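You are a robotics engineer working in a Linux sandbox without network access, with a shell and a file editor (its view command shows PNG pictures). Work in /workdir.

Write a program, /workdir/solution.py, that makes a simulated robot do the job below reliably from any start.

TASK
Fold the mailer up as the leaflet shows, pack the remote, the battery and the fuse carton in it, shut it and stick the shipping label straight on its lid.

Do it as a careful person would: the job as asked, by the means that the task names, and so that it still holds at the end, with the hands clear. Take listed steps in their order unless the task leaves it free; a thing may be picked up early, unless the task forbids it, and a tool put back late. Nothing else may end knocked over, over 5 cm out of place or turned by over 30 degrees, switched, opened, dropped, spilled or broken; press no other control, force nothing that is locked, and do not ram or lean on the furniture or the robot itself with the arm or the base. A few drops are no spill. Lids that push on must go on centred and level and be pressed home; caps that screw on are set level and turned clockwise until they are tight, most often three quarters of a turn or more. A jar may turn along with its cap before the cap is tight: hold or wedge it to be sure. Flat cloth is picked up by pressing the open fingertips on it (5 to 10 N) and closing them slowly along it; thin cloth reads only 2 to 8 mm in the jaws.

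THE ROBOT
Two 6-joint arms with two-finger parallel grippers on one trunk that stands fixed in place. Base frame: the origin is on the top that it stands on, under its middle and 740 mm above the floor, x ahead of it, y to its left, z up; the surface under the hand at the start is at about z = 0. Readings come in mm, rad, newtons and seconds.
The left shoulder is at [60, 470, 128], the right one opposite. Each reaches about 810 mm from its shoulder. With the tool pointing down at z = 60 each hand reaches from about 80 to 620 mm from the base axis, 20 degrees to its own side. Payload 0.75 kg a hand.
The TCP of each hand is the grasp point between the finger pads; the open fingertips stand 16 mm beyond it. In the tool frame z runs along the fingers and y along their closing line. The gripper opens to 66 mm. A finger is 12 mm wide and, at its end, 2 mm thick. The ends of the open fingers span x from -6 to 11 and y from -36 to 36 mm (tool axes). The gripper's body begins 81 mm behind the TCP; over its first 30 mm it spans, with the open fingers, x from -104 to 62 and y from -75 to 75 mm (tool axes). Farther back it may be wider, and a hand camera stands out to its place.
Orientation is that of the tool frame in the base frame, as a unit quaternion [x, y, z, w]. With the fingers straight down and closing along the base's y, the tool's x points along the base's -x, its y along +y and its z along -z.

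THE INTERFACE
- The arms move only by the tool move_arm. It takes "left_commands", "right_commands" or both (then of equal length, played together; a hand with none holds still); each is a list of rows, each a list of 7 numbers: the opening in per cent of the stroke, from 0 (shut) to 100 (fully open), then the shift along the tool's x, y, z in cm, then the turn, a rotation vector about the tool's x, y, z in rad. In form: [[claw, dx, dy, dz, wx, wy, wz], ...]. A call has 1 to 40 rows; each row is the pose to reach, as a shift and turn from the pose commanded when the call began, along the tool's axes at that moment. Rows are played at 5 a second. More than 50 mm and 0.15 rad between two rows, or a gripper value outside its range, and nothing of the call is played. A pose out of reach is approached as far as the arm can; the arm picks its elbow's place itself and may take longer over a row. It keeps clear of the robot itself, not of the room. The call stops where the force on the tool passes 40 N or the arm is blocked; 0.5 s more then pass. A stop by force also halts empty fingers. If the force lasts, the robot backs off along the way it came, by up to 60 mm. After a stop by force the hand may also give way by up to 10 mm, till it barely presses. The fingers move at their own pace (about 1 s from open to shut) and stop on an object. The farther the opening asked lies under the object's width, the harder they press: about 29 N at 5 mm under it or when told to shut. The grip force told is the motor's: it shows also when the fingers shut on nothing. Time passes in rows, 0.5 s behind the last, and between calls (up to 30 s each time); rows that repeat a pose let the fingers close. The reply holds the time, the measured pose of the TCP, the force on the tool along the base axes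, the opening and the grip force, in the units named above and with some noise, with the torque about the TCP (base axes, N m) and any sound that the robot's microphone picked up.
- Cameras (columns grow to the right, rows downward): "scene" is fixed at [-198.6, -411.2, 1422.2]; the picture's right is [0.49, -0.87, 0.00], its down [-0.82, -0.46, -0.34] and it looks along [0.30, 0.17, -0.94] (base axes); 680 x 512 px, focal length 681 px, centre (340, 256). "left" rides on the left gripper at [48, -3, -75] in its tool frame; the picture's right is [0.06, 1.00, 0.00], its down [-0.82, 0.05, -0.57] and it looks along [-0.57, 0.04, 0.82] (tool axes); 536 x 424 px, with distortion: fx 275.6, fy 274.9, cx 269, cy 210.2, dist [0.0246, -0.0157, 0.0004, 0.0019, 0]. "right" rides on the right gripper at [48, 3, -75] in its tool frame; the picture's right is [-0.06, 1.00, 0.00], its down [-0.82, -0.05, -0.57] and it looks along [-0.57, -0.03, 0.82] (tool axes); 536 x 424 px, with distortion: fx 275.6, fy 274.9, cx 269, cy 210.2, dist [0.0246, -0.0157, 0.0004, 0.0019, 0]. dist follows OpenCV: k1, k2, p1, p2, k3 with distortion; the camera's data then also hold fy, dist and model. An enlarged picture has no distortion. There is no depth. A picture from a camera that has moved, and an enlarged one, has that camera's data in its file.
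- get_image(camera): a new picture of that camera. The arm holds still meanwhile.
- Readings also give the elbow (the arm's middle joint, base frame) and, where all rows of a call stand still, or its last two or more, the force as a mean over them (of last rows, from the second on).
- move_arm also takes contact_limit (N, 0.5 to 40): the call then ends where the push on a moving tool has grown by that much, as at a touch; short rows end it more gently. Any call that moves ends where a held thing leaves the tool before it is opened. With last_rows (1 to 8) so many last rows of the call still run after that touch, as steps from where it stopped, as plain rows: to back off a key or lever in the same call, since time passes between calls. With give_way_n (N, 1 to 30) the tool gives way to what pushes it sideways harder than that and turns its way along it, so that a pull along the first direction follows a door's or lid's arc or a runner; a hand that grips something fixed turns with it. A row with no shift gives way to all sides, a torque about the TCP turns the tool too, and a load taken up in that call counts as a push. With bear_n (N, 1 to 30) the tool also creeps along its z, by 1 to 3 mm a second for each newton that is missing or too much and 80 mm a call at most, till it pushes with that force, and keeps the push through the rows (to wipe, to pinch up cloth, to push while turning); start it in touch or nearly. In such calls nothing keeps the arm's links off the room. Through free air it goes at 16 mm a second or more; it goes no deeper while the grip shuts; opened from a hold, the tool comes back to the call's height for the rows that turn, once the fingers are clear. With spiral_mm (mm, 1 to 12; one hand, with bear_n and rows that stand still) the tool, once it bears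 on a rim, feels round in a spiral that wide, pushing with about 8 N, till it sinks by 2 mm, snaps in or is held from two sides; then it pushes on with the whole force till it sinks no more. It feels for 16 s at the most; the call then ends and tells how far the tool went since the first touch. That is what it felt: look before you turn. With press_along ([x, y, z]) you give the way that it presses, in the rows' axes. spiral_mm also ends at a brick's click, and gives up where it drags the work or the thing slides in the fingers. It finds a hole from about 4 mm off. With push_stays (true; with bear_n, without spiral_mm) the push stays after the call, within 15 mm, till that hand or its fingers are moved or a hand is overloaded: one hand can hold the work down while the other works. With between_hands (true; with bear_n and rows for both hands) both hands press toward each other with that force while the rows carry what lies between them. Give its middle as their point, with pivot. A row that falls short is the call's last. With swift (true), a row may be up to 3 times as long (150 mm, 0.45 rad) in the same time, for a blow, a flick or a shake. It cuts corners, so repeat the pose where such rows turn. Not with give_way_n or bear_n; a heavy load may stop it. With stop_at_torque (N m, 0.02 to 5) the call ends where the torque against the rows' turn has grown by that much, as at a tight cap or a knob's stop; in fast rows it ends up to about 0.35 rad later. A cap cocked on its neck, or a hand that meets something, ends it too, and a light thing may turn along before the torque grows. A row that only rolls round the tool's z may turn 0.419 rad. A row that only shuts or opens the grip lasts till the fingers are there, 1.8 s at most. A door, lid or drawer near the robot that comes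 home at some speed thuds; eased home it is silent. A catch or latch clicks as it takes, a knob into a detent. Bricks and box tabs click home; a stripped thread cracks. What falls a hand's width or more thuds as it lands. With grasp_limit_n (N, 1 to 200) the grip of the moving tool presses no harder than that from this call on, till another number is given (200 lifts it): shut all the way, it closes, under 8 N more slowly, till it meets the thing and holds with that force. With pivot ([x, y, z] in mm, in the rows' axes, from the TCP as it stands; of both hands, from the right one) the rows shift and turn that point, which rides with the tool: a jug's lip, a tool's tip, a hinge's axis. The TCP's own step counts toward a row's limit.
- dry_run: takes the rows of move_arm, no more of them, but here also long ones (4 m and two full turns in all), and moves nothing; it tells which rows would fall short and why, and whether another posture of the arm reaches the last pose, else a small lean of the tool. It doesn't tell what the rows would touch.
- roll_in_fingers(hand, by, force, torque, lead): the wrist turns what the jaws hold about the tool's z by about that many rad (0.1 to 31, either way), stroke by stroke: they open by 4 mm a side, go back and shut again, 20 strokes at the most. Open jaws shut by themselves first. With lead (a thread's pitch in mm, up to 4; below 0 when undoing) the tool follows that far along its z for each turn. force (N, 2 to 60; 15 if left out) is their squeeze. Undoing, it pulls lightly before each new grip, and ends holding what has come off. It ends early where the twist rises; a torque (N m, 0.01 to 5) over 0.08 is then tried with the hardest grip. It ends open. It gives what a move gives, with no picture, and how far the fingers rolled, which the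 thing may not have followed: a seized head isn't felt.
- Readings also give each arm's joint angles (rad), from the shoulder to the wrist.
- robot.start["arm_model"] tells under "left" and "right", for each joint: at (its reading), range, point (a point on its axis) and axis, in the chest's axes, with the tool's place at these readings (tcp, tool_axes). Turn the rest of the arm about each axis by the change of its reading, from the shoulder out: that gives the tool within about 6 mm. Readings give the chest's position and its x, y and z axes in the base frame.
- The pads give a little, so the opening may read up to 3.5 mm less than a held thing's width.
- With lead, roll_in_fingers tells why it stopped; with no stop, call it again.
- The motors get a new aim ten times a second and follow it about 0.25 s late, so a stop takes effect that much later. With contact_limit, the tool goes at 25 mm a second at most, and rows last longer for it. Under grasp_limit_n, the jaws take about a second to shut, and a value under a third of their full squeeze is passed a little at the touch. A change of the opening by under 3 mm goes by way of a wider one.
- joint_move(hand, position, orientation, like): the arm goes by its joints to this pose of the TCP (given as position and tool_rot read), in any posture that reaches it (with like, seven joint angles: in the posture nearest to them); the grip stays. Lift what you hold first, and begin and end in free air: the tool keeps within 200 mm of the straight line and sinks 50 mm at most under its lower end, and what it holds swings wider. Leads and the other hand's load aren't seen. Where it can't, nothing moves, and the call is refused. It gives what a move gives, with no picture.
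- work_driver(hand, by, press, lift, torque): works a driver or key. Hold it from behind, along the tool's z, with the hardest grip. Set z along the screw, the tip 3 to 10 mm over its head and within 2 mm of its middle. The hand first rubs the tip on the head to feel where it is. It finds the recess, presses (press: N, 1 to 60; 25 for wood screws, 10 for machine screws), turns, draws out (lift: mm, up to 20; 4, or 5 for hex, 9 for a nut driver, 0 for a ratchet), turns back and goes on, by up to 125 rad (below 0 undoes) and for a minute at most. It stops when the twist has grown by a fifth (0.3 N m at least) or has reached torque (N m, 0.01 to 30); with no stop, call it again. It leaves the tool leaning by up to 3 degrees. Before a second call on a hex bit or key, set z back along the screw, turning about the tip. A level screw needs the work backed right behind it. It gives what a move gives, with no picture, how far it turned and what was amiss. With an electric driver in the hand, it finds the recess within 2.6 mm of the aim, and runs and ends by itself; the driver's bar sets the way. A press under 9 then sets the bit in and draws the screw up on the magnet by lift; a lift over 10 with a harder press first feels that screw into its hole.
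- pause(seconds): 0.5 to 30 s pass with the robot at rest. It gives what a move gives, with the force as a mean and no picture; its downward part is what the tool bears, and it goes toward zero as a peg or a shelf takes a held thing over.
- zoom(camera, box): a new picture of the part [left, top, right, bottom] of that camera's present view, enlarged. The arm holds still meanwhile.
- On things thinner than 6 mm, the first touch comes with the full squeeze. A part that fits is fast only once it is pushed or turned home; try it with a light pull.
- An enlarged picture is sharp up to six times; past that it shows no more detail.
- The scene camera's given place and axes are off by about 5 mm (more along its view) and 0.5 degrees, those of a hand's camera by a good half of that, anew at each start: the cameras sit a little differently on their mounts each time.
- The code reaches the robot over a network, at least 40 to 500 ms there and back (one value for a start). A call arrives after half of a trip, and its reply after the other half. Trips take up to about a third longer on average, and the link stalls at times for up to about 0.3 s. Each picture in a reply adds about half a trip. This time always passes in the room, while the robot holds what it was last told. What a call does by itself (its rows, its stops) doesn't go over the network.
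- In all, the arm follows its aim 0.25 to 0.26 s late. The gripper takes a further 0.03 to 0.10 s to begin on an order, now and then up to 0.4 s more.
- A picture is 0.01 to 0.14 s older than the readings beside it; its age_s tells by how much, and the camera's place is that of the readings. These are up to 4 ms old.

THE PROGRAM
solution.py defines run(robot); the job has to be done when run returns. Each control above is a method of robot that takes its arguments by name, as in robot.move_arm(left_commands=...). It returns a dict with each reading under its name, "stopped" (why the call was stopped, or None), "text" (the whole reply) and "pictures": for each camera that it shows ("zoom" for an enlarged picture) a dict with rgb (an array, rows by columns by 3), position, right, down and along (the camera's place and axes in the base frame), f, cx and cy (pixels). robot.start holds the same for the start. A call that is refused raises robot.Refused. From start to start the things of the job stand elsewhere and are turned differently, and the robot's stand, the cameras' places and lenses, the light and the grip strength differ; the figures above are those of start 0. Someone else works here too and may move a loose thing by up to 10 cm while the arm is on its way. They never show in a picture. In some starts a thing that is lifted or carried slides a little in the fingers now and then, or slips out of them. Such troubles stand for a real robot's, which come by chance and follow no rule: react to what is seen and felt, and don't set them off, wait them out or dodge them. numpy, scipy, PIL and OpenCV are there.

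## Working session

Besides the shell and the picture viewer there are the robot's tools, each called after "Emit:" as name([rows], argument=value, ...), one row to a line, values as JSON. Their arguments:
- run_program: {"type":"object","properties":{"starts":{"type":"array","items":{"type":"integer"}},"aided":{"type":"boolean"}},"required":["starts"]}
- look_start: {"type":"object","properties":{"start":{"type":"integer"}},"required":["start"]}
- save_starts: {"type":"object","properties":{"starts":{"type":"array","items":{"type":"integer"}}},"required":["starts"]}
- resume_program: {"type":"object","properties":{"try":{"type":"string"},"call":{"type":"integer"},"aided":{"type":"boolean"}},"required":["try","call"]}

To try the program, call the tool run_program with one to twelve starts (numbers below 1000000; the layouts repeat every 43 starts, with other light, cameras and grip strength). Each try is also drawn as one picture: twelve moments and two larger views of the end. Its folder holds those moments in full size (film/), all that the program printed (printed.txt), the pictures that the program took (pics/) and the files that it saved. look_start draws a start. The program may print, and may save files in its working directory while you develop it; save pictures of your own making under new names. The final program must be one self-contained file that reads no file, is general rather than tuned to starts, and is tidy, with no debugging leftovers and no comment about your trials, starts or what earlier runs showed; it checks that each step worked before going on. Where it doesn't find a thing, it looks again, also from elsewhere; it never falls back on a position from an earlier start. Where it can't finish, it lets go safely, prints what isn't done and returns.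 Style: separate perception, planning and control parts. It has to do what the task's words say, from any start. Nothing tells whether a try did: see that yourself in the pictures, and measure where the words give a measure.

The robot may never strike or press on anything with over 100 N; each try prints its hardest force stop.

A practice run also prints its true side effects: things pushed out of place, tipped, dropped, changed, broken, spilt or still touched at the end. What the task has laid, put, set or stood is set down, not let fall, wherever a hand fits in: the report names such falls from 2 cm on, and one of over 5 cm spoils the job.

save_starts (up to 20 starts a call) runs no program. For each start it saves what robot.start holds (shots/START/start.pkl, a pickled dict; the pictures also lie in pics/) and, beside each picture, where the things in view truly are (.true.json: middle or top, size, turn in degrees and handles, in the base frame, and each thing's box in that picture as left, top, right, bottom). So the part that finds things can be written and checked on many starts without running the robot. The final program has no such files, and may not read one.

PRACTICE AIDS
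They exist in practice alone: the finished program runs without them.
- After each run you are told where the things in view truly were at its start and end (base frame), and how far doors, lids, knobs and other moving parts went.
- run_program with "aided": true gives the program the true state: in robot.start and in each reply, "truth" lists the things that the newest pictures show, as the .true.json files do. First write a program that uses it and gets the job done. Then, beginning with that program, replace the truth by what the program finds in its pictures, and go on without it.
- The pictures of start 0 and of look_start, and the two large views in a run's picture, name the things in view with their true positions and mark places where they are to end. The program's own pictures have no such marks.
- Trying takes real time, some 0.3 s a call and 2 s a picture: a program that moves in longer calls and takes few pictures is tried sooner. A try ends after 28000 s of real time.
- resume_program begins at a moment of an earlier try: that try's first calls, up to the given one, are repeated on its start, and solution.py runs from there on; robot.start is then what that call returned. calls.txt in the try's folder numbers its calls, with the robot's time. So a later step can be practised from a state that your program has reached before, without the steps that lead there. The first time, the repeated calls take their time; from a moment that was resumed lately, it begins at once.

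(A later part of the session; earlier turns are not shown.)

Emit:
run_program(starts=[393,396,398,400,402,407,408,411,412,427,389,426], aided=true)

```text
start 393: the program ran to its end; ended at 930 s after 370 calls; force stops 0; side effects: none; picture: runs/055_start393/film.png
truly, at the start (base frame, mm): mailer middle [259.0, -40.0, 2.0], turned -114.0 degrees; remote middle [314.0, 311.0, 8.0], turned -72.0 degrees; mailer inside top [263.0, -42.0, 3.0], turned -114.0 degrees; battery middle [81.0, 213.0, 8.0], turned -50.0 degrees; fuse carton middle [253.0, 478.0, 8.0], turned -109.0 degrees; shipping label middle [413.0, -357.0, 75.0], turned -79.0 degrees; mailer back wall middle [346.0, -78.0, 2.0], turned to -0.0 degrees (shut 90.0, open 0.0); mailer right back ear middle [295.0, -189.0, 2.0], turned to 0.0 degrees (shut 90.0, open 0.0); mailer right outer wall middle [205.0, -162.0, 2.0], turned to -0.0 degrees (shut 90.0, open 0.0); mailer front wall middle [173.0, -2.0, 2.0], turned to 0.0 degrees (shut 90.0, open 0.0); mailer left inner wall middle [345.0, 153.0, 2.0], turned to 0.0 degrees (shut 90.0, open 0.0); mailer left back ear middle [394.0, 33.0, 2.0], turned to 0.0 degrees (shut 90.0, open 0.0); mailer left outer wall middle [314.0, 82.0, 2.0], turned to -0.0 degrees (shut 90.0, open 0.0); mailer lid middle [431.0, -116.0, 2.0], turned to -0.0 degrees (shut 90.0, open 0.0); mailer right wall top middle [189.0, -198.0, 2.0], turned to 0.0 degrees (shut 90.0, open 0.0); mailer right front ear middle [125.0, -113.0, 2.0], turned to -0.0 degrees (shut 90.0, open 0.0)
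truly, at the end (base frame, mm): mailer middle [332.0, 38.0, 2.0], turned -84.0 degrees; remote middle [334.0, 90.0, 11.0], turned 96.0 degrees; mailer inside top [336.0, 39.0, 3.0], turned -84.0 degrees; battery middle [342.0, -19.0, 11.0], turned 99.0 degrees; fuse carton middle [331.0, 33.0, 11.0], turned 96.0 degrees; shipping label middle [342.0, 25.0, 72.0], turned -85.0 degrees; mailer left wall top middle [322.0, 133.0, 72.0], turned to 94.7 degrees (shut 90.0, open 0.0); mailer right wall top middle [342.0, -56.0, 72.0], turned to 94.7 degrees (shut 90.0, open 0.0); mailer left outer wall middle [322.0, 136.0, 37.0], turned to 89.6 degrees (shut 90.0, open 0.0); mailer right lid wing middle [349.0, -47.0, 43.0], turned to 89.9 degrees (shut 90.0, open 0.0); mailer right outer wall middle [342.0, -60.0, 37.0], turned to 89.6 degrees (shut 90.0, open 0.0); mailer left back ear middle [358.0, 137.0, 38.0], turned to 89.5 degrees (shut 90.0, open 0.0); mailer left lid wing middle [332.0, 124.0, 44.0], turned to 94.9 degrees (shut 90.0, open 0.0); mailer right back ear middle [377.0, -53.0, 38.0], turned to 89.5 degrees (shut 90.0, open 0.0); mailer left inner wall middle [323.0, 129.0, 37.0], turned to 84.7 degrees (shut 90.0, open 0.0); mailer right inner wall middle [341.0, -53.0, 37.0], turned to 84.7 degrees (shut 90.0, open 0.0)
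truly, parts that move: mailer back wall turns from 90 (shut) to 0 (open) degrees: -0 at the start, -0 to 91.1 on the way, 85.2 at the end; mailer right back ear turns from 90 (shut) to 0 (open) degrees: 0 at the start, -11 to 140.7 on the way, 89.5 at the end; mailer right outer wall turns from 90 (shut) to 0 (open) degrees: -0 at the start, -0.4 to 90.4 on the way, 89.6 at the end; mailer front wall turns from 90 (shut) to 0 (open) degrees: 0 at the start, 0 to 142.7 on the way, 86.8 at the end; mailer left inner wall turns from 90 (shut) to 0 (open) degrees: 0 at the start, -0.1 to 97.8 on the way, 84.7 at the end; mailer left back ear turns from 90 (shut) to 0 (open) degrees: 0 at the start, -1 to 137.7 on the way, 89.5 at the end; mailer left outer wall turns from 90 (shut) to 0 (open) degrees: -0 at the start, -0 to 90.4 on the way, 89.6 at the end; mailer lid turns from 90 (shut) to 0 (open) degrees: -0 at the start, -19.3 to 97.2 on the way, 97.1 at the end

start 396: the program ran to its end; ended at 886 s after 410 calls; force stops 0; side effects: none; picture: runs/055_start396/film.png
truly, at the start (base frame, mm): mailer middle [269.0, 60.0, 2.0], turned -78.0 degrees; remote middle [398.0, 462.0, 8.0], turned -37.0 degrees; mailer inside top [273.0, 61.0, 3.0], turned -78.0 degrees; battery middle [125.0, 290.0, 8.0], turned -126.0 degrees; fuse carton middle [331.0, 358.0, 8.0], turned -14.0 degrees; shipping label middle [330.0, -294.0, 75.0], turned -95.0 degrees; label feeder middle [373.0, -298.0, 38.0], turned -95.0 degrees; mailer left inner wall middle [224.0, 266.0, 2.0], turned to 0.0 degrees (shut 90.0, open 0.0); mailer left wall top middle [232.0, 229.0, 2.0], turned to 0.0 degrees (shut 90.0, open 0.0); mailer left back ear middle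 [334.0, 198.0, 2.0], turned to 0.0 degrees (shut 90.0, open 0.0); leaflet middle [619.0, -288.0, 133.0], turned -104.0 degrees; mailer left outer wall middle [241.0, 191.0, 2.0], turned to -0.0 degrees (shut 90.0, open 0.0); mailer left lid wing middle [428.0, 210.0, 2.0], turned to 0.0 degrees (shut 90.0, open 0.0); mailer left front ear middle [152.0, 159.0, 2.0], turned to -0.0 degrees (shut 90.0, open 0.0); mailer back wall middle [361.0, 80.0, 2.0], turned to -0.0 degrees (shut 90.0, open 0.0); mailer lid middle [452.0, 100.0, 2.0], turned to -0.0 degrees (shut 90.0, open 0.0)
truly, at the end (base frame, mm): mailer middle [328.0, 45.0, 2.0], turned -83.0 degrees; remote middle [329.0, 97.0, 11.0], turned 95.0 degrees; mailer inside top [332.0, 46.0, 3.0], turned -83.0 degrees; battery middle [339.0, -11.0, 11.0], turned 97.0 degrees; fuse carton middle [332.0, 40.0, 11.0], turned 96.0 degrees; shipping label middle [341.0, 32.0, 72.0], turned -84.0 degrees; mailer left wall top middle [317.0, 140.0, 72.0], turned to 92.1 degrees (shut 90.0, open 0.0); mailer right wall top middle [339.0, -49.0, 72.0], turned to 92.1 degrees (shut 90.0, open 0.0); label feeder middle [373.0, -298.0, 38.0], turned -95.0 degrees; mailer left outer wall middle [317.0, 143.0, 37.0], turned to 89.6 degrees (shut 90.0, open 0.0); mailer right outer wall middle [340.0, -52.0, 37.0], turned to 89.6 degrees (shut 90.0, open 0.0); mailer right lid wing middle [347.0, -40.0, 44.0], turned to 89.2 degrees (shut 90.0, open 0.0); mailer left lid wing middle [327.0, 131.0, 44.0], turned to 94.7 degrees (shut 90.0, open 0.0); mailer left back ear middle [352.0, 144.0, 38.0], turned to 89.5 degrees (shut 90.0, open 0.0); mailer right back ear middle [374.0, -45.0, 38.0], turned to 89.5 degrees (shut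 90.0, open 0.0); mailer left inner wall middle [318.0, 136.0, 37.0], turned to 87.3 degrees (shut 90.0, open 0.0)
truly, parts that move: mailer left inner wall turns from 90 (shut) to 0 (open) degrees: 0 at the start, -0.1 to 109.8 on the way, 87.3 at the end; mailer left wall top turns from 90 (shut) to 0 (open) degrees: 0 at the start, 0 to 99.6 on the way, 92.1 at the end; mailer left back ear turns from 90 (shut) to 0 (open) degrees: 0 at the start, -1 to 141.6 on the way, 89.5 at the end; mailer left outer wall turns from 90 (shut) to 0 (open) degrees: -0 at the start, -0 to 90.4 on the way, 89.6 at the end; mailer left lid wing turns from 90 (shut) to 0 (open) degrees: 0 at the start, 0 to 172 on the way, 94.7 at the end; mailer left front ear turns from 90 (shut) to 0 (open) degrees: -0 at the start, -22.6 to 146.8 on the way, 89.5 at the end; mailer back wall turns from 90 (shut) to 0 (open) degrees: -0 at the start, -0 to 91.1 on the way, 85.4 at the end; mailer lid turns from 90 (shut) to 0 (open) degrees: -0 at the start, -19.2 to 97.4 on the way, 96.9 at the end

start 398: the program ran to its end; ended at 888 s after 383 calls; force stops 0; side effects: none; picture: runs/055_start398/film.png
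truly, at the start (base frame, mm): mailer middle [331.0, 98.0, 2.0], turned -115.0 degrees; remote middle [214.0, 365.0, 8.0], turned -79.0 degrees; mailer inside top [334.0, 97.0, 3.0], turned -115.0 degrees; battery middle [242.0, 473.0, 8.0], turned -89.0 degrees; fuse carton middle [424.0, 422.0, 8.0], turned 177.0 degrees; shipping label middle [230.0, -351.0, 75.0], turned -83.0 degrees; label feeder middle [272.0, -346.0, 38.0], turned -83.0 degrees; leaflet middle [588.0, -352.0, 133.0], turned -84.0 degrees; mailer left inner wall middle [419.0, 290.0, 2.0], turned to 0.0 degrees (shut 90.0, open 0.0); mailer left wall top middle [403.0, 255.0, 2.0], turned to 0.0 degrees (shut 90.0, open 0.0); mailer left front ear middle [297.0, 248.0, 2.0], turned to -0.0 degrees (shut 90.0, open 0.0); mailer left outer wall middle [387.0, 220.0, 2.0], turned to -0.0 degrees (shut 90.0, open 0.0); mailer left back ear middle [466.0, 169.0, 2.0], turned to 0.0 degrees (shut 90.0, open 0.0)
truly, at the end (base frame, mm): mailer middle [269.0, 55.0, 2.0], turned -91.0 degrees; remote middle [276.0, 109.0, 11.0], turned 88.0 degrees; mailer inside top [273.0, 55.0, 3.0], turned -91.0 degrees; battery middle [270.0, 2.0, 11.0], turned 89.0 degrees; fuse carton middle [271.0, 53.0, 11.0], turned -91.0 degrees; shipping label middle [280.0, 41.0, 72.0], turned 89.0 degrees; mailer right wall top middle [268.0, -40.0, 72.0], turned to 94.7 degrees (shut 90.0, open 0.0); mailer left wall top middle [270.0, 151.0, 73.0], turned to 85.6 degrees (shut 90.0, open 0.0); mailer right lid wing middle [277.0, -32.0, 43.0], turned to 89.2 degrees (shut 90.0, open 0.0); mailer right outer wall middle [268.0, -43.0, 37.0], turned to 89.6 degrees (shut 90.0, open 0.0); mailer right back ear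 middle [304.0, -40.0, 38.0], turned to 89.5 degrees (shut 90.0, open 0.0); mailer left outer wall middle [270.0, 154.0, 37.0], turned to 89.6 degrees (shut 90.0, open 0.0); mailer left lid wing middle [278.0, 142.0, 44.0], turned to 91.5 degrees (shut 90.0, open 0.0); mailer right inner wall middle [268.0, -36.0, 37.0], turned to 84.7 degrees (shut 90.0, open 0.0); mailer left back ear middle [305.0, 150.0, 38.0], turned to 89.5 degrees (shut 90.0, open 0.0); mailer left inner wall middle [270.0, 147.0, 38.0], turned to 93.8 degrees (shut 90.0, open 0.0)
truly, parts that move: mailer left inner wall turns from 90 (shut) to 0 (open) degrees: 0 at the start, -0.2 to 96.2 on the way, 93.8 at the end; mailer left wall top turns from 90 (shut) to 0 (open) degrees: 0 at the start, -0.2 to 98.7 on the way, 85.6 at the end; mailer left front ear turns from 90 (shut) to 0 (open) degrees: -0 at the start, -18.7 to 146.1 on the way, 89.5 at the end; mailer left outer wall turns from 90 (shut) to 0 (open) degrees: -0 at the start, -0 to 90.4 on the way, 89.6 at the end; mailer left back ear turns from 90 (shut) to 0 (open) degrees: 0 at the start, -0.9 to 141.8 on the way, 89.5 at the end; mailer front wall turns from 90 (shut) to 0 (open) degrees: 0 at the start, 0 to 143.3 on the way, 87.6 at the end; mailer right front ear turns from 90 (shut) to 0 (open) degrees: -0 at the start, -18.7 to 147.6 on the way, 89.5 at the end; mailer back wall turns from 90 (shut) to 0 (open) degrees: -0 at the start, -0 to 91.1 on the way, 85.2 at the end

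start 400: the program ran to its end; ended at 916 s after 425 calls; force stops 1, the hardest at 40 N; side effects: none; picture: runs/055_start400/film.png
truly, at the start (base frame, mm): mailer middle [183.0, 47.0, 2.0], turned -107.0 degrees; remote middle [447.0, 332.0, 8.0], turned 2.0 degrees; mailer inside top [187.0, 45.0, 3.0], turned -107.0 degrees; battery middle [196.0, 446.0, 8.0], turned -145.0 degrees; fuse carton middle [332.0, 398.0, 8.0], turned 68.0 degrees; shipping label middle [180.0, -285.0, 75.0], turned -124.0 degrees; label feeder middle [216.0, -309.0, 38.0], turned -124.0 degrees; leaflet middle [626.0, -294.0, 133.0], turned -83.0 degrees; mailer left inner wall middle [246.0, 248.0, 2.0], turned to 0.0 degrees (shut 90.0, open 0.0); mailer left wall top middle [235.0, 212.0, 2.0], turned to 0.0 degrees (shut 90.0, open 0.0); mailer left outer wall middle [223.0, 175.0, 2.0], turned to -0.0 degrees (shut 90.0, open 0.0); mailer left back ear middle [309.0, 135.0, 2.0], turned to 0.0 degrees (shut 90.0, open 0.0); mailer left front ear middle [131.0, 190.0, 2.0], turned to -0.0 degrees (shut 90.0, open 0.0); mailer right lid wing middle [328.0, -118.0, 2.0], turned to 0.0 degrees (shut 90.0, open 0.0); mailer left lid wing middle [396.0, 99.0, 2.0], turned to 0.0 degrees (shut 90.0, open 0.0); mailer back wall middle [274.0, 18.0, 2.0], turned to -0.0 degrees (shut 90.0, open 0.0)
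truly, at the end (base frame, mm): mailer middle [330.0, 38.0, 2.0], turned -84.0 degrees; remote middle [332.0, 90.0, 11.0], turned -84.0 degrees; mailer inside top [334.0, 38.0, 3.0], turned -84.0 degrees; battery middle [339.0, -18.0, 11.0], turned 97.0 degrees; fuse carton middle [333.0, 34.0, 11.0], turned -83.0 degrees; shipping label middle [344.0, 26.0, 72.0], turned -84.0 degrees; mailer right wall top middle [341.0, -57.0, 72.0], turned to 94.5 degrees (shut 90.0, open 0.0); mailer left wall top middle [320.0, 133.0, 72.0], turned to 93.7 degrees (shut 90.0, open 0.0); mailer right lid wing middle [349.0, -48.0, 43.0], turned to 89.2 degrees (shut 90.0, open 0.0); mailer right outer wall middle [341.0, -60.0, 37.0], turned to 89.6 degrees (shut 90.0, open 0.0); mailer right back ear middle [376.0, -53.0, 38.0], turned to 89.5 degrees (shut 90.0, open 0.0); mailer left outer wall middle [320.0, 136.0, 37.0], turned to 89.6 degrees (shut 90.0, open 0.0); mailer left lid wing middle [330.0, 124.0, 44.0], turned to 93.4 degrees (shut 90.0, open 0.0); mailer left back ear middle [355.0, 136.0, 38.0], turned to 89.5 degrees (shut 90.0, open 0.0); mailer right inner wall middle [340.0, -53.0, 37.0], turned to 84.9 degrees (shut 90.0, open 0.0); mailer left inner wall middle [320.0, 129.0, 37.0], turned to 85.7 degrees (shut 90.0, open 0.0)
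truly, parts that move: mailer left inner wall turns from 90 (shut) to 0 (open) degrees: 0 at the start, -0.1 to 110.8 on the way, 85.7 at the end; mailer left wall top turns from 90 (shut) to 0 (open) degrees: 0 at the start, -0.1 to 99.3 on the way, 93.7 at the end; mailer left outer wall turns from 90 (shut) to 0 (open) degrees: -0 at the start, -0 to 90.4 on the way, 89.6 at the end; mailer left back ear turns from 90 (shut) to 0 (open) degrees: 0 at the start, -1.1 to 140.3 on the way, 89.5 at the end; mailer left front ear turns from 90 (shut) to 0 (open) degrees: -0 at the start, -22.8 to 148.5 on the way, 89.5 at the end; mailer right lid wing turns from 90 (shut) to 0 (open) degrees: 0 at the start, 0 to 162.8 on the way, 89.2 at the end; mailer left lid wing turns from 90 (shut) to 0 (open) degrees: 0 at the start, 0 to 169.5 on the way, 93.4 at the end; mailer back wall turns from 90 (shut) to 0 (open) degrees: -0 at the start, -0 to 91.1 on the way, 85.2 at the end

start 402: the program ran to its end; ended at 887 s after 406 calls; force stops 0; side effects: none; picture: runs/055_start402/film.png
truly, at the start (base frame, mm): mailer middle [369.0, -40.0, 2.0], turned -81.0 degrees; remote middle [439.0, 199.0, 8.0], turned 2.0 degrees; mailer inside top [373.0, -40.0, 3.0], turned -81.0 degrees; battery middle [110.0, 222.0, 8.0], turned 39.0 degrees; fuse carton middle [382.0, 391.0, 8.0], turned -3.0 degrees; shipping label middle [271.0, -413.0, 75.0], turned -84.0 degrees; mailer left inner wall middle [335.0, 168.0, 2.0], turned to 0.0 degrees (shut 90.0, open 0.0); mailer left wall top middle [341.0, 130.0, 2.0], turned to 0.0 degrees (shut 90.0, open 0.0); mailer left outer wall middle [347.0, 92.0, 2.0], turned to -0.0 degrees (shut 90.0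, open 0.0); mailer right outer wall middle [391.0, -173.0, 2.0], turned to -0.0 degrees (shut 90.0, open 0.0); mailer right front ear middle [297.0, -175.0, 2.0], turned to -0.0 degrees (shut 90.0, open 0.0); mailer front wall middle [276.0, -56.0, 2.0], turned to 0.0 degrees (shut 90.0, open 0.0); mailer left back ear middle [441.0, 94.0, 2.0], turned to 0.0 degrees (shut 90.0, open 0.0); mailer right wall top middle [397.0, -211.0, 2.0], turned to 0.0 degrees (shut 90.0, open 0.0); mailer right back ear middle [480.0, -145.0, 2.0], turned to 0.0 degrees (shut 90.0, open 0.0); mailer back wall middle [462.0, -25.0, 2.0], turned to -0.0 degrees (shut 90.0, open 0.0)
truly, at the end (base frame, mm): mailer middle [288.0, 35.0, 2.0], turned -90.0 degrees; remote middle [295.0, 90.0, 11.0], turned -91.0 degrees; mailer inside top [292.0, 35.0, 3.0], turned -90.0 degrees; battery middle [291.0, -16.0, 11.0], turned 89.0 degrees; fuse carton middle [290.0, 35.0, 11.0], turned 90.0 degrees; shipping label middle [300.0, 17.0, 72.0], turned 89.0 degrees; mailer right wall top middle [287.0, -60.0, 73.0], turned to 89.0 degrees (shut 90.0, open 0.0); mailer left wall top middle [288.0, 131.0, 73.0], turned to 90.0 degrees (shut 90.0, open 0.0); mailer right outer wall middle [287.0, -63.0, 37.0], turned to 89.6 degrees (shut 90.0, open 0.0); mailer right lid wing middle [297.0, -52.0, 43.0], turned to 89.2 degrees (shut 90.0, open 0.0); mailer left outer wall middle [288.0, 134.0, 37.0], turned to 89.6 degrees (shut 90.0, open 0.0); mailer right back ear middle [323.0, -60.0, 38.0], turned to 89.5 degrees (shut 90.0, open 0.0); mailer left back ear middle [325.0, 130.0, 38.0], turned to 89.5 degrees (shut 90.0, open 0.0); mailer left lid wing middle [298.0, 121.0, 43.0], turned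 to 93.9 degrees (shut 90.0, open 0.0); mailer right inner wall middle [287.0, -56.0, 38.0], turned to 90.5 degrees (shut 90.0, open 0.0); mailer left inner wall middle [288.0, 127.0, 38.0], turned to 89.4 degrees (shut 90.0, open 0.0)
truly, parts that move: mailer left inner wall turns from 90 (shut) to 0 (open) degrees: 0 at the start, -0.2 to 98.7 on the way, 89.4 at the end; mailer left wall top turns from 90 (shut) to 0 (open) degrees: 0 at the start, -0.1 to 99.5 on the way, 90 at the end; mailer left outer wall turns from 90 (shut) to 0 (open) degrees: -0 at the start, -0 to 90.4 on the way, 89.6 at the end; mailer right outer wall turns from 90 (shut) to 0 (open) degrees: -0 at the start, -0.6 to 90.4 on the way, 89.6 at the end; mailer right front ear turns from 90 (shut) to 0 (open) degrees: -0 at the start, -19.4 to 144.8 on the way, 89.5 at the end; mailer front wall turns from 90 (shut) to 0 (open) degrees: 0 at the start, 0 to 143.5 on the way, 86.3 at the end; mailer left back ear turns from 90 (shut) to 0 (open) degrees: 0 at the start, -1 to 140.3 on the way, 89.5 at the end; mailer right wall top turns from 90 (shut) to 0 (open) degrees: 0 at the start, -0.3 to 99.1 on the way, 89 at the end

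start 407: the program ran to its end; ended at 973 s after 373 calls; force stops 0; side effects: none; picture: runs/055_start407/film.png
truly, at the start (base frame, mm): mailer middle [210.0, -2.0, 2.0], turned -121.0 degrees; remote middle [206.0, 402.0, 8.0], turned -139.0 degrees; mailer inside top [213.0, -4.0, 3.0], turned -121.0 degrees; battery middle [418.0, 226.0, 8.0], turned 155.0 degrees; fuse carton middle [468.0, 142.0, 8.0], turned 76.0 degrees; shipping label middle [344.0, -436.0, 75.0], turned -75.0 degrees; mailer lid middle [370.0, -98.0, 2.0], turned to -0.0 degrees (shut 90.0, open 0.0); mailer back wall middle [291.0, -50.0, 2.0], turned to -0.0 degrees (shut 90.0, open 0.0); mailer left inner wall middle [318.0, 179.0, 2.0], turned to 0.0 degrees (shut 90.0, open 0.0); mailer left lid wing middle [429.0, -1.0, 2.0], turned to 0.0 degrees (shut 90.0, open 0.0); mailer left wall top middle [298.0, 147.0, 2.0], turned to 0.0 degrees (shut 90.0, open 0.0); mailer left back ear middle [352.0, 55.0, 2.0], turned to 0.0 degrees (shut 90.0, open 0.0); mailer tuck flap middle [447.0, -144.0, 2.0], turned to -0.0 degrees (shut 90.0, open 0.0); mailer right lid wing middle [312.0, -195.0, 2.0], turned to 0.0 degrees (shut 90.0, open 0.0); mailer right back ear middle [227.0, -154.0, 2.0], turned to 0.0 degrees (shut 90.0, open 0.0); mailer left outer wall middle [278.0, 113.0, 2.0], turned to -0.0 degrees (shut 90.0, open 0.0)
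truly, at the end (base frame, mm): mailer middle [331.0, 46.0, 2.0], turned -83.0 degrees; remote middle [328.0, 99.0, 11.0], turned 99.0 degrees; mailer inside top [335.0, 47.0, 3.0], turned -83.0 degrees; battery middle [340.0, -13.0, 11.0], turned -81.0 degrees; fuse carton middle [332.0, 41.0, 11.0], turned 98.0 degrees; shipping label middle [338.0, 30.0, 72.0], turned -83.0 degrees; mailer left wall top middle [319.0, 140.0, 72.0], turned to 94.0 degrees (shut 90.0, open 0.0); mailer right wall top middle [344.0, -48.0, 72.0], turned to 94.7 degrees (shut 90.0, open 0.0); mailer left outer wall middle [318.0, 144.0, 37.0], turned to 89.6 degrees (shut 90.0, open 0.0); mailer right outer wall middle [344.0, -52.0, 37.0], turned to 89.6 degrees (shut 90.0, open 0.0); mailer right lid wing middle [351.0, -40.0, 43.0], turned to 89.2 degrees (shut 90.0, open 0.0); mailer left lid wing middle [329.0, 132.0, 44.0], turned to 93.7 degrees (shut 90.0, open 0.0); mailer left back ear middle [354.0, 145.0, 38.0], turned to 89.5 degrees (shut 90.0, open 0.0); mailer right back ear middle [379.0, -44.0, 38.0], turned to 89.5 degrees (shut 90.0, open 0.0); mailer left inner wall middle [319.0, 137.0, 37.0], turned to 85.4 degrees (shut 90.0, open 0.0); mailer right inner wall middle [343.0, -45.0, 37.0], turned to 84.7 degrees (shut 90.0, open 0.0)
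truly, parts that move: mailer lid turns from 90 (shut) to 0 (open) degrees: -0 at the start, -42.3 to 97.2 on the way, 97.2 at the end; mailer back wall turns from 90 (shut) to 0 (open) degrees: -0 at the start, -0 to 91.1 on the way, 85.2 at the end; mailer left inner wall turns from 90 (shut) to 0 (open) degrees: 0 at the start, 0 to 106.9 on the way, 85.4 at the end; mailer left lid wing turns from 90 (shut) to 0 (open) degrees: 0 at the start, 0 to 167.4 on the way, 93.7 at the end; mailer left wall top turns from 90 (shut) to 0 (open) degrees: 0 at the start, 0 to 98.2 on the way, 94 at the end; mailer left back ear turns from 90 (shut) to 0 (open) degrees: 0 at the start, -1 to 140.2 on the way, 89.5 at the end; mailer tuck flap turns from 90 (shut) to 0 (open) degrees: -0 at the start, -17.6 to 105.6 on the way, 81.9 at the end; mailer right lid wing turns from 90 (shut) to 0 (open) degrees: 0 at the start, 0 to 159.4 on the way, 89.2 at the end

start 408: the program ran to its end; ended at 894 s after 402 calls; force stops 0; side effects: none; picture: runs/055_start408/film.png
truly, at the start (base frame, mm): mailer middle [170.0, -30.0, 2.0], turned -89.0 degrees; remote middle [435.0, 157.0, 8.0], turned -81.0 degrees; mailer inside top [174.0, -30.0, 3.0], turned -89.0 degrees; battery middle [131.0, 324.0, 8.0], turned 48.0 degrees; fuse carton middle [348.0, 242.0, 8.0], turned 134.0 degrees; shipping label middle [314.0, -395.0, 75.0], turned -114.0 degrees; mailer back wall middle [265.0, -28.0, 2.0], turned to -0.0 degrees (shut 90.0, open 0.0); mailer lid middle [358.0, -26.0, 2.0], turned to -0.0 degrees (shut 90.0, open 0.0); mailer right back ear middle [266.0, -150.0, 2.0], turned to 0.0 degrees (shut 90.0, open 0.0); mailer right lid wing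 middle [360.0, -140.0, 2.0], turned to 0.0 degrees (shut 90.0, open 0.0); mailer left lid wing middle [355.0, 87.0, 2.0], turned to 0.0 degrees (shut 90.0, open 0.0); mailer left back ear middle [261.0, 93.0, 2.0], turned to 0.0 degrees (shut 90.0, open 0.0); mailer right outer wall middle [173.0, -164.0, 2.0], turned to -0.0 degrees (shut 90.0, open 0.0); mailer tuck flap middle [447.0, -24.0, 2.0], turned to -0.0 degrees (shut 90.0, open 0.0); mailer left inner wall middle [166.0, 181.0, 2.0], turned to 0.0 degrees (shut 90.0, open 0.0); mailer right wall top middle [174.0, -203.0, 2.0], turned to 0.0 degrees (shut 90.0, open 0.0)
truly, at the end (base frame, mm): mailer middle [325.0, 50.0, 2.0], turned -84.0 degrees; remote middle [327.0, 101.0, 11.0], turned 96.0 degrees; mailer inside top [329.0, 50.0, 3.0], turned -84.0 degrees; battery middle [333.0, -9.0, 11.0], turned -83.0 degrees; fuse carton middle [329.0, 43.0, 11.0], turned 95.0 degrees; shipping label middle [339.0, 36.0, 72.0], turned -84.0 degrees; mailer left wall top middle [316.0, 145.0, 72.0], turned to 92.1 degrees (shut 90.0, open 0.0); mailer right wall top middle [335.0, -45.0, 72.0], turned to 91.6 degrees (shut 90.0, open 0.0); mailer left outer wall middle [315.0, 148.0, 37.0], turned to 89.6 degrees (shut 90.0, open 0.0); mailer left back ear middle [351.0, 148.0, 38.0], turned to 89.5 degrees (shut 90.0, open 0.0); mailer right outer wall middle [336.0, -48.0, 37.0], turned to 89.6 degrees (shut 90.0, open 0.0); mailer left lid wing middle [326.0, 135.0, 44.0], turned to 95.5 degrees (shut 90.0, open 0.0); mailer right lid wing middle [344.0, -36.0, 43.0], turned to 89.2 degrees (shut 90.0, open 0.0); mailer right back ear middle [371.0, -41.0, 38.0], turned to 89.5 degrees (shut 90.0, open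 0.0); mailer left inner wall middle [316.0, 141.0, 37.0], turned to 87.3 degrees (shut 90.0, open 0.0); mailer right inner wall middle [335.0, -41.0, 37.0], turned to 87.8 degrees (shut 90.0, open 0.0)
truly, parts that move: mailer back wall turns from 90 (shut) to 0 (open) degrees: -0 at the start, -0 to 91.1 on the way, 84.6 at the end; mailer lid turns from 90 (shut) to 0 (open) degrees: -0 at the start, -20.9 to 97.8 on the way, 97.7 at the end; mailer right back ear turns from 90 (shut) to 0 (open) degrees: 0 at the start, -7.4 to 137.1 on the way, 89.5 at the end; mailer right lid wing turns from 90 (shut) to 0 (open) degrees: 0 at the start, 0 to 160.3 on the way, 89.2 at the end; mailer left lid wing turns from 90 (shut) to 0 (open) degrees: 0 at the start, 0 to 172 on the way, 95.5 at the end; mailer left back ear turns from 90 (shut) to 0 (open) degrees: 0 at the start, -1 to 141.5 on the way, 89.5 at the end; mailer right outer wall turns from 90 (shut) to 0 (open) degrees: -0 at the start, -1.7 to 90.4 on the way, 89.6 at the end; mailer tuck flap turns from 90 (shut) to 0 (open) degrees: -0 at the start, -1.9 to 105.5 on the way, 81.2 at the end

start 411: the program ran to its end; ended at 933 s after 417 calls; force stops 0; side effects: none; picture: runs/055_start411/film.png
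truly, at the start (base frame, mm): mailer middle [350.0, -23.0, 2.0], turned -80.0 degrees; remote middle [186.0, 235.0, 8.0], turned -10.0 degrees; mailer inside top [354.0, -23.0, 3.0], turned -80.0 degrees; battery middle [253.0, 344.0, 8.0], turned -27.0 degrees; fuse carton middle [456.0, 252.0, 8.0], turned 160.0 degrees; shipping label middle [189.0, -305.0, 75.0], turned -82.0 degrees; mailer right outer wall middle [372.0, -155.0, 2.0], turned to -0.0 degrees (shut 90.0, open 0.0); mailer right front ear middle [279.0, -159.0, 2.0], turned to -0.0 degrees (shut 90.0, open 0.0); mailer front wall middle [257.0, -39.0, 2.0], turned to 0.0 degrees (shut 90.0, open 0.0); mailer right wall top middle [379.0, -194.0, 2.0], turned to 0.0 degrees (shut 90.0, open 0.0); mailer right back ear middle [462.0, -127.0, 2.0], turned to 0.0 degrees (shut 90.0, open 0.0); mailer back wall middle [443.0, -7.0, 2.0], turned to -0.0 degrees (shut 90.0, open 0.0); mailer right inner wall middle [385.0, -231.0, 2.0], turned to 0.0 degrees (shut 90.0, open 0.0); mailer left inner wall middle [314.0, 185.0, 2.0], turned to 0.0 degrees (shut 90.0, open 0.0); mailer left outer wall middle [327.0, 109.0, 2.0], turned to -0.0 degrees (shut 90.0, open 0.0); mailer left front ear middle [237.0, 81.0, 2.0], turned to -0.0 degrees (shut 90.0, open 0.0)
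truly, at the end (base frame, mm): mailer middle [281.0, 26.0, 2.0], turned -91.0 degrees; remote middle [288.0, 80.0, 11.0], turned -92.0 degrees; mailer inside top [285.0, 26.0, 3.0], turned -91.0 degrees; battery middle [280.0, -28.0, 11.0], turned 90.0 degrees; fuse carton middle [281.0, 24.0, 11.0], turned -90.0 degrees; shipping label middle [290.0, 13.0, 72.0], turned 89.0 degrees; mailer right wall top middle [280.0, -69.0, 72.0], turned to 94.7 degrees (shut 90.0, open 0.0); mailer left wall top middle [282.0, 122.0, 72.0], turned to 94.7 degrees (shut 90.0, open 0.0); label feeder middle [231.0, -299.0, 38.0], turned -82.0 degrees; mailer right outer wall middle [280.0, -72.0, 37.0], turned to 89.6 degrees (shut 90.0, open 0.0); mailer right lid wing middle [289.0, -61.0, 43.0], turned to 89.2 degrees (shut 90.0, open 0.0); mailer left outer wall middle [282.0, 125.0, 37.0], turned to 89.6 degrees (shut 90.0, open 0.0); mailer right back ear middle [316.0, -69.0, 38.0], turned to 89.5 degrees (shut 90.0, open 0.0); mailer left lid wing middle [291.0, 112.0, 44.0], turned to 93.7 degrees (shut 90.0, open 0.0); mailer left back ear middle [318.0, 121.0, 38.0], turned to 89.5 degrees (shut 90.0, open 0.0); mailer right inner wall middle [280.0, -65.0, 37.0], turned to 84.7 degrees (shut 90.0, open 0.0)
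truly, parts that move: mailer right outer wall turns from 90 (shut) to 0 (open) degrees: -0 at the start, -2.6 to 90.4 on the way, 89.6 at the end; mailer right front ear turns from 90 (shut) to 0 (open) degrees: -0 at the start, -17.6 to 148.5 on the way, 89.5 at the end; mailer front wall turns from 90 (shut) to 0 (open) degrees: 0 at the start, 0 to 142.9 on the way, 88.3 at the end; mailer right wall top turns from 90 (shut) to 0 (open) degrees: 0 at the start, -0.3 to 98.2 on the way, 94.7 at the end; mailer right back ear turns from 90 (shut) to 0 (open) degrees: 0 at the start, -12.1 to 137.5 on the way, 89.5 at the end; mailer back wall turns from 90 (shut) to 0 (open) degrees: -0 at the start, -0 to 91.1 on the way, 85.3 at the end; mailer right inner wall turns from 90 (shut) to 0 (open) degrees: 0 at the start, -0.2 to 100 on the way, 84.7 at the end; mailer left inner wall turns from 90 (shut) to 0 (open) degrees: 0 at the start, 0 to 100.5 on the way, 84.7 at the end

start 412: the program ran to its end; ended at 866 s after 376 calls; force stops 0; side effects: none; picture: runs/055_start412/film.png
truly, at the start (base frame, mm): mailer middle [196.0, 121.0, 2.0], turned -95.0 degrees; remote middle [418.0, 455.0, 8.0], turned -45.0 degrees; mailer inside top [200.0, 121.0, 3.0], turned -95.0 degrees; battery middle [269.0, 426.0, 8.0], turned -113.0 degrees; fuse carton middle [345.0, 333.0, 8.0], turned 141.0 degrees; shipping label middle [341.0, -280.0, 75.0], turned -118.0 degrees; label feeder middle [378.0, -301.0, 38.0], turned -118.0 degrees; leaflet middle [595.0, -284.0, 133.0], turned -91.0 degrees; mailer left back ear middle [300.0, 233.0, 2.0], turned to 0.0 degrees (shut 90.0, open 0.0); mailer left inner wall middle [216.0, 331.0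, 2.0], turned to 0.0 degrees (shut 90.0, open 0.0); mailer left wall top middle [212.0, 293.0, 2.0], turned to 0.0 degrees (shut 90.0, open 0.0); mailer left outer wall middle [209.0, 255.0, 2.0], turned to -0.0 degrees (shut 90.0, open 0.0); mailer left lid wing middle [393.0, 217.0, 2.0], turned to 0.0 degrees (shut 90.0, open 0.0); mailer left front ear middle [115.0, 251.0, 2.0], turned to -0.0 degrees (shut 90.0, open 0.0); mailer back wall middle [290.0, 112.0, 2.0], turned to -0.0 degrees (shut 90.0, open 0.0); mailer lid middle [383.0, 104.0, 2.0], turned to -0.0 degrees (shut 90.0, open 0.0)
truly, at the end (base frame, mm): mailer middle [326.0, 46.0, 2.0], turned -84.0 degrees; remote middle [328.0, 98.0, 11.0], turned 95.0 degrees; mailer inside top [330.0, 46.0, 3.0], turned -84.0 degrees; battery middle [333.0, -7.0, 11.0], turned 99.0 degrees; fuse carton middle [326.0, 42.0, 11.0], turned -85.0 degrees; shipping label middle [337.0, 32.0, 72.0], turned -85.0 degrees; mailer right wall top middle [336.0, -49.0, 72.0], turned to 94.7 degrees (shut 90.0, open 0.0); mailer left wall top middle [317.0, 141.0, 72.0], turned to 94.4 degrees (shut 90.0, open 0.0); label feeder middle [378.0, -301.0, 38.0], turned -118.0 degrees; mailer right lid wing middle [343.0, -40.0, 43.0], turned to 89.2 degrees (shut 90.0, open 0.0); mailer right outer wall middle [336.0, -52.0, 37.0], turned to 89.6 degrees (shut 90.0, open 0.0); mailer left outer wall middle [316.0, 144.0, 37.0], turned to 89.6 degrees (shut 90.0, open 0.0); mailer right back ear middle [371.0, -45.0, 38.0], turned to 89.5 degrees (shut 90.0, open 0.0); mailer left lid wing middle [326.0, 132.0, 44.0], turned to 92.0 degrees (shut 90.0, open 0.0); mailer left back ear middle [352.0, 144.0, 38.0], turned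 to 89.5 degrees (shut 90.0, open 0.0); mailer right inner wall middle [335.0, -45.0, 37.0], turned to 84.7 degrees (shut 90.0, open 0.0)
truly, parts that move: mailer left back ear turns from 90 (shut) to 0 (open) degrees: 0 at the start, -1 to 139.7 on the way, 89.5 at the end; mailer left inner wall turns from 90 (shut) to 0 (open) degrees: 0 at the start, -0.1 to 109.3 on the way, 85 at the end; mailer left wall top turns from 90 (shut) to 0 (open) degrees: 0 at the start, -0.2 to 98.6 on the way, 94.4 at the end; mailer left outer wall turns from 90 (shut) to 0 (open) degrees: -0 at the start, -0 to 90.4 on the way, 89.6 at the end; mailer left lid wing turns from 90 (shut) to 0 (open) degrees: 0 at the start, 0 to 166.6 on the way, 92 at the end; mailer left front ear turns from 90 (shut) to 0 (open) degrees: -0 at the start, -20.5 to 147.7 on the way, 89.5 at the end; mailer back wall turns from 90 (shut) to 0 (open) degrees: -0 at the start, -0 to 91.1 on the way, 85.2 at the end; mailer lid turns from 90 (shut) to 0 (open) degrees: -0 at the start, -20.5 to 97.1 on the way, 97.1 at the end

start 427: the program ran to its end; ended at 1142 s after 458 calls; force stops 0; side effects: none; picture: runs/055_start427/film.png
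truly, at the start (base frame, mm): mailer middle [256.0, 51.0, 2.0], turned -76.0 degrees; remote middle [390.0, 364.0, 8.0], turned -70.0 degrees; mailer inside top [260.0, 52.0, 3.0], turned -76.0 degrees; battery middle [114.0, 325.0, 8.0], turned 29.0 degrees; fuse carton middle [259.0, 515.0, 8.0], turned 90.0 degrees; shipping label middle [247.0, -270.0, 75.0], turned -121.0 degrees; leaflet middle [531.0, -330.0, 133.0], turned -77.0 degrees; label feeder middle [283.0, -293.0, 38.0], turned -121.0 degrees; mailer left lid wing middle [411.0, 207.0, 2.0], turned to 0.0 degrees (shut 90.0, open 0.0); mailer left inner wall middle [205.0, 256.0, 2.0], turned to 0.0 degrees (shut 90.0, open 0.0); mailer left back ear middle [317.0, 191.0, 2.0], turned to 0.0 degrees (shut 90.0, open 0.0); mailer left wall top middle [214.0, 219.0, 2.0], turned to 0.0 degrees (shut 90.0, open 0.0); mailer left outer wall middle [224.0, 181.0, 2.0], turned to -0.0 degrees (shut 90.0, open 0.0); mailer right inner wall middle [307.0, -154.0, 2.0], turned to 0.0 degrees (shut 90.0, open 0.0); mailer right wall top middle [298.0, -117.0, 2.0], turned to 0.0 degrees (shut 90.0, open 0.0); mailer lid middle [438.0, 96.0, 2.0], turned to -0.0 degrees (shut 90.0, open 0.0)
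truly, at the end (base frame, mm): mailer middle [266.0, 59.0, 2.0], turned -97.0 degrees; remote middle [280.0, 109.0, 11.0], turned 83.0 degrees; mailer inside top [270.0, 58.0, 3.0], turned -97.0 degrees; battery middle [258.0, 1.0, 11.0], turned -96.0 degrees; fuse carton middle [264.0, 51.0, 11.0], turned -98.0 degrees; shipping label middle [271.0, 44.0, 72.0], turned 83.0 degrees; mailer right wall top middle [254.0, -36.0, 72.0], turned to 94.2 degrees (shut 90.0, open 0.0); mailer left wall top middle [278.0, 153.0, 73.0], turned to 85.5 degrees (shut 90.0, open 0.0); label feeder middle [283.0, -293.0, 38.0], turned -121.0 degrees; mailer right lid wing middle [264.0, -29.0, 43.0], turned to 89.2 degrees (shut 90.0, open 0.0); mailer right outer wall middle [254.0, -39.0, 37.0], turned to 89.6 degrees (shut 90.0, open 0.0); mailer right back ear middle [289.0, -40.0, 38.0], turned to 89.5 degrees (shut 90.0, open 0.0); mailer left outer wall middle [279.0, 156.0, 37.0], turned to 89.6 degrees (shut 90.0, open 0.0); mailer right inner wall middle [254.0, -32.0, 37.0], turned to 85.2 degrees (shut 90.0, open 0.0); mailer left back ear middle [314.0, 148.0, 38.0], turned to 89.5 degrees (shut 90.0, open 0.0); mailer left lid wing middle [285.0, 141.0, 44.0], turned to 96.2 degrees (shut 90.0, open 0.0)
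truly, parts that move: mailer left lid wing turns from 90 (shut) to 0 (open) degrees: 0 at the start, 0 to 172 on the way, 96.2 at the end; mailer left inner wall turns from 90 (shut) to 0 (open) degrees: 0 at the start, 0 to 105.6 on the way, 93.9 at the end; mailer left back ear turns from 90 (shut) to 0 (open) degrees: 0 at the start, -1.1 to 139 on the way, 89.5 at the end; mailer left wall top turns from 90 (shut) to 0 (open) degrees: 0 at the start, 0 to 88.6 on the way, 85.5 at the end; mailer left outer wall turns from 90 (shut) to 0 (open) degrees: -0 at the start, -0.1 to 90.4 on the way, 89.6 at the end; mailer right inner wall turns from 90 (shut) to 0 (open) degrees: 0 at the start, -0.7 to 109.8 on the way, 85.2 at the end; mailer right wall top turns from 90 (shut) to 0 (open) degrees: 0 at the start, -0.8 to 98.9 on the way, 94.2 at the end; mailer lid turns from 90 (shut) to 0 (open) degrees: -0 at the start, -19.4 to 97.3 on the way, 97.2 at the end

start 389: the program ran to its end; ended at 945 s after 407 calls; force stops 1, the hardest at 40 N; side effects: none; picture: runs/055_start389/film.png
truly, at the start (base frame, mm): mailer middle [287.0, -5.0, 2.0], turned 161.0 degrees; remote middle [152.0, 259.0, 8.0], turned 167.0 degrees; mailer inside top [285.0, -9.0, 3.0], turned 161.0 degrees; battery middle [331.0, 201.0, 8.0], turned 122.0 degrees; fuse carton middle [355.0, 378.0, 8.0], turned -112.0 degrees; mailer left back ear middle [371.0, -133.0, 2.0], turned to 0.0 degrees (shut 90.0, open 0.0); mailer back wall middle [255.0, -94.0, 2.0], turned to -0.0 degrees (shut 90.0, open 0.0); mailer left outer wall middle [413.0, -49.0, 2.0], turned to -0.0 degrees (shut 90.0, open 0.0); mailer left lid wing middle [332.0, -219.0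, 2.0], turned to 0.0 degrees (shut 90.0, open 0.0); mailer left wall top middle [450.0, -62.0, 2.0], turned to 0.0 degrees (shut 90.0, open 0.0); mailer lid middle [225.0, -182.0, 2.0], turned to -0.0 degrees (shut 90.0, open 0.0); mailer left inner wall middle [486.0, -74.0, 2.0], turned to 0.0 degrees (shut 90.0, open 0.0); mailer left front ear middle [432.0, 43.0, 2.0], turned to -0.0 degrees (shut 90.0, open 0.0); mailer front wall middle [318.0, 84.0, 2.0], turned to 0.0 degrees (shut 90.0, open 0.0); mailer right front ear middle [203.0, 123.0, 2.0], turned to -0.0 degrees (shut 90.0, open 0.0); mailer right back ear middle [141.0, -53.0, 2.0], turned to 0.0 degrees (shut 90.0, open 0.0)
truly, at the end (base frame, mm): mailer middle [296.0, 0.0, 2.0], turned -76.0 degrees; remote middle [288.0, 51.0, 11.0], turned 101.0 degrees; mailer inside top [300.0, 1.0, 3.0], turned -76.0 degrees; battery middle [313.0, -56.0, 11.0], turned -77.0 degrees; fuse carton middle [299.0, -5.0, 11.0], turned 103.0 degrees; shipping label middle [308.0, -13.0, 72.0], turned -77.0 degrees; mailer right wall top middle [319.0, -93.0, 72.0], turned to 93.5 degrees (shut 90.0, open 0.0); mailer left wall top middle [274.0, 92.0, 73.0], turned to 84.4 degrees (shut 90.0, open 0.0); mailer right outer wall middle [319.0, -96.0, 37.0], turned to 89.6 degrees (shut 90.0, open 0.0); mailer right lid wing middle [325.0, -83.0, 43.0], turned to 89.2 degrees (shut 90.0, open 0.0); mailer left outer wall middle [273.0, 96.0, 37.0], turned to 89.6 degrees (shut 90.0, open 0.0); mailer left lid wing middle [285.0, 86.0, 43.0], turned to 91.8 degrees (shut 90.0, open 0.0); mailer right back ear middle [353.0, -84.0, 38.0], turned to 89.5 degrees (shut 90.0, open 0.0); mailer left back ear middle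 [309.0, 101.0, 38.0], turned to 89.5 degrees (shut 90.0, open 0.0); mailer left inner wall middle [275.0, 89.0, 38.0], turned to 95.0 degrees (shut 90.0, open 0.0); mailer right inner wall middle [318.0, -89.0, 37.0], turned to 86.0 degrees (shut 90.0, open 0.0)
truly, parts that move: mailer left back ear turns from 90 (shut) to 0 (open) degrees: 0 at the start, -1 to 140 on the way, 89.5 at the end; mailer back wall turns from 90 (shut) to 0 (open) degrees: -0 at the start, -0 to 91.1 on the way, 85 at the end; mailer left outer wall turns from 90 (shut) to 0 (open) degrees: -0 at the start, -0 to 90.4 on the way, 89.6 at the end; mailer left lid wing turns from 90 (shut) to 0 (open) degrees: 0 at the start, 0 to 166.6 on the way, 91.8 at the end; mailer left wall top turns from 90 (shut) to 0 (open) degrees: 0 at the start, -0.1 to 99.2 on the way, 84.4 at the end; mailer lid turns from 90 (shut) to 0 (open) degrees: -0 at the start, -19.3 to 97.5 on the way, 97.5 at the end; mailer left inner wall turns from 90 (shut) to 0 (open) degrees: 0 at the start, 0 to 97.8 on the way, 95 at the end; mailer left front ear turns from 90 (shut) to 0 (open) degrees: -0 at the start, -18.1 to 147.7 on the way, 89.5 at the end

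start 426: the program ran to its end; ended at 967 s after 437 calls; force stops 1, the hardest at 40 N; side effects: none; picture: runs/055_start426/film.png
truly, at the start (base frame, mm): mailer middle [392.0, 59.0, 2.0], turned 98.0 degrees; remote middle [113.0, 279.0, 8.0], turned 117.0 degrees; mailer inside top [388.0, 58.0, 3.0], turned 98.0 degrees; battery middle [229.0, 303.0, 8.0], turned 84.0 degrees; fuse carton middle [230.0, 546.0, 8.0], turned 87.0 degrees; shipping label middle [122.0, -225.0, 75.0], turned -78.0 degrees; leaflet middle [539.0, -398.0, 133.0], turned -75.0 degrees; mailer right inner wall middle [362.0, 268.0, 2.0], turned to 0.0 degrees (shut 90.0, open 0.0); mailer right wall top middle [367.0, 230.0, 2.0], turned to 0.0 degrees (shut 90.0, open 0.0); mailer right outer wall middle [373.0, 191.0, 2.0], turned to -0.0 degrees (shut 90.0, open 0.0); mailer right back ear middle [282.0, 166.0, 2.0], turned to 0.0 degrees (shut 90.0, open 0.0); mailer right front ear middle [467.0, 192.0, 2.0], turned to -0.0 degrees (shut 90.0, open 0.0); mailer right lid wing middle [190.0, 144.0, 2.0], turned to 0.0 degrees (shut 90.0, open 0.0); mailer left inner wall middle [422.0, -150.0, 2.0], turned to 0.0 degrees (shut 90.0, open 0.0); label feeder middle [165.0, -216.0, 38.0], turned -78.0 degrees; mailer back wall middle [298.0, 45.0, 2.0], turned to -0.0 degrees (shut 90.0, open 0.0)
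truly, at the end (base frame, mm): mailer middle [297.0, 116.0, 2.0], turned -77.0 degrees; remote middle [292.0, 169.0, 11.0], turned 103.0 degrees; mailer inside top [301.0, 117.0, 3.0], turned -77.0 degrees; battery middle [313.0, 59.0, 11.0], turned -74.0 degrees; fuse carton middle [300.0, 111.0, 11.0], turned -77.0 degrees; shipping label middle [311.0, 102.0, 72.0], turned -77.0 degrees; mailer left wall top middle [276.0, 209.0, 73.0], turned to 81.1 degrees (shut 90.0, open 0.0); mailer right wall top middle [319.0, 23.0, 72.0], turned to 94.7 degrees (shut 90.0, open 0.0); mailer left outer wall middle [275.0, 212.0, 37.0], turned to 89.6 degrees (shut 90.0, open 0.0); mailer left lid wing middle [287.0, 201.0, 44.0], turned to 94.2 degrees (shut 90.0, open 0.0); mailer left back ear middle [311.0, 217.0, 38.0], turned to 89.5 degrees (shut 90.0, open 0.0); mailer right outer wall middle [319.0, 20.0, 37.0], turned to 89.6 degrees (shut 90.0, open 0.0); mailer left inner wall middle [277.0, 205.0, 39.0], turned to 98.3 degrees (shut 90.0, open 0.0); mailer right lid wing middle [325.0, 33.0, 43.0], turned to 90.0 degrees (shut 90.0, open 0.0); mailer right back ear middle [353.0, 31.0, 38.0], turned to 89.5 degrees (shut 90.0, open 0.0); mailer right inner wall middle [318.0, 27.0, 37.0], turned to 84.7 degrees (shut 90.0, open 0.0)
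truly, parts that move: mailer right inner wall turns from 90 (shut) to 0 (open) degrees: 0 at the start, 0 to 99.8 on the way, 84.7 at the end; mailer right wall top turns from 90 (shut) to 0 (open) degrees: 0 at the start, -0.4 to 99.2 on the way, 94.7 at the end; mailer right outer wall turns from 90 (shut) to 0 (open) degrees: -0 at the start, -0.3 to 90.4 on the way, 89.6 at the end; mailer right back ear turns from 90 (shut) to 0 (open) degrees: 0 at the start, -11.1 to 137.3 on the way, 89.5 at the end; mailer right front ear turns from 90 (shut) to 0 (open) degrees: -0 at the start, -20.7 to 148.6 on the way, 89.5 at the end; mailer right lid wing turns from 90 (shut) to 0 (open) degrees: 0 at the start, 0 to 162.5 on the way, 90 at the end; mailer left inner wall turns from 90 (shut) to 0 (open) degrees: 0 at the start, 0 to 106.1 on the way, 98.3 at the end; mailer back wall turns from 90 (shut) to 0 (open) degrees: -0 at the start, -0 to 91.1 on the way, 85.1 at the end
```

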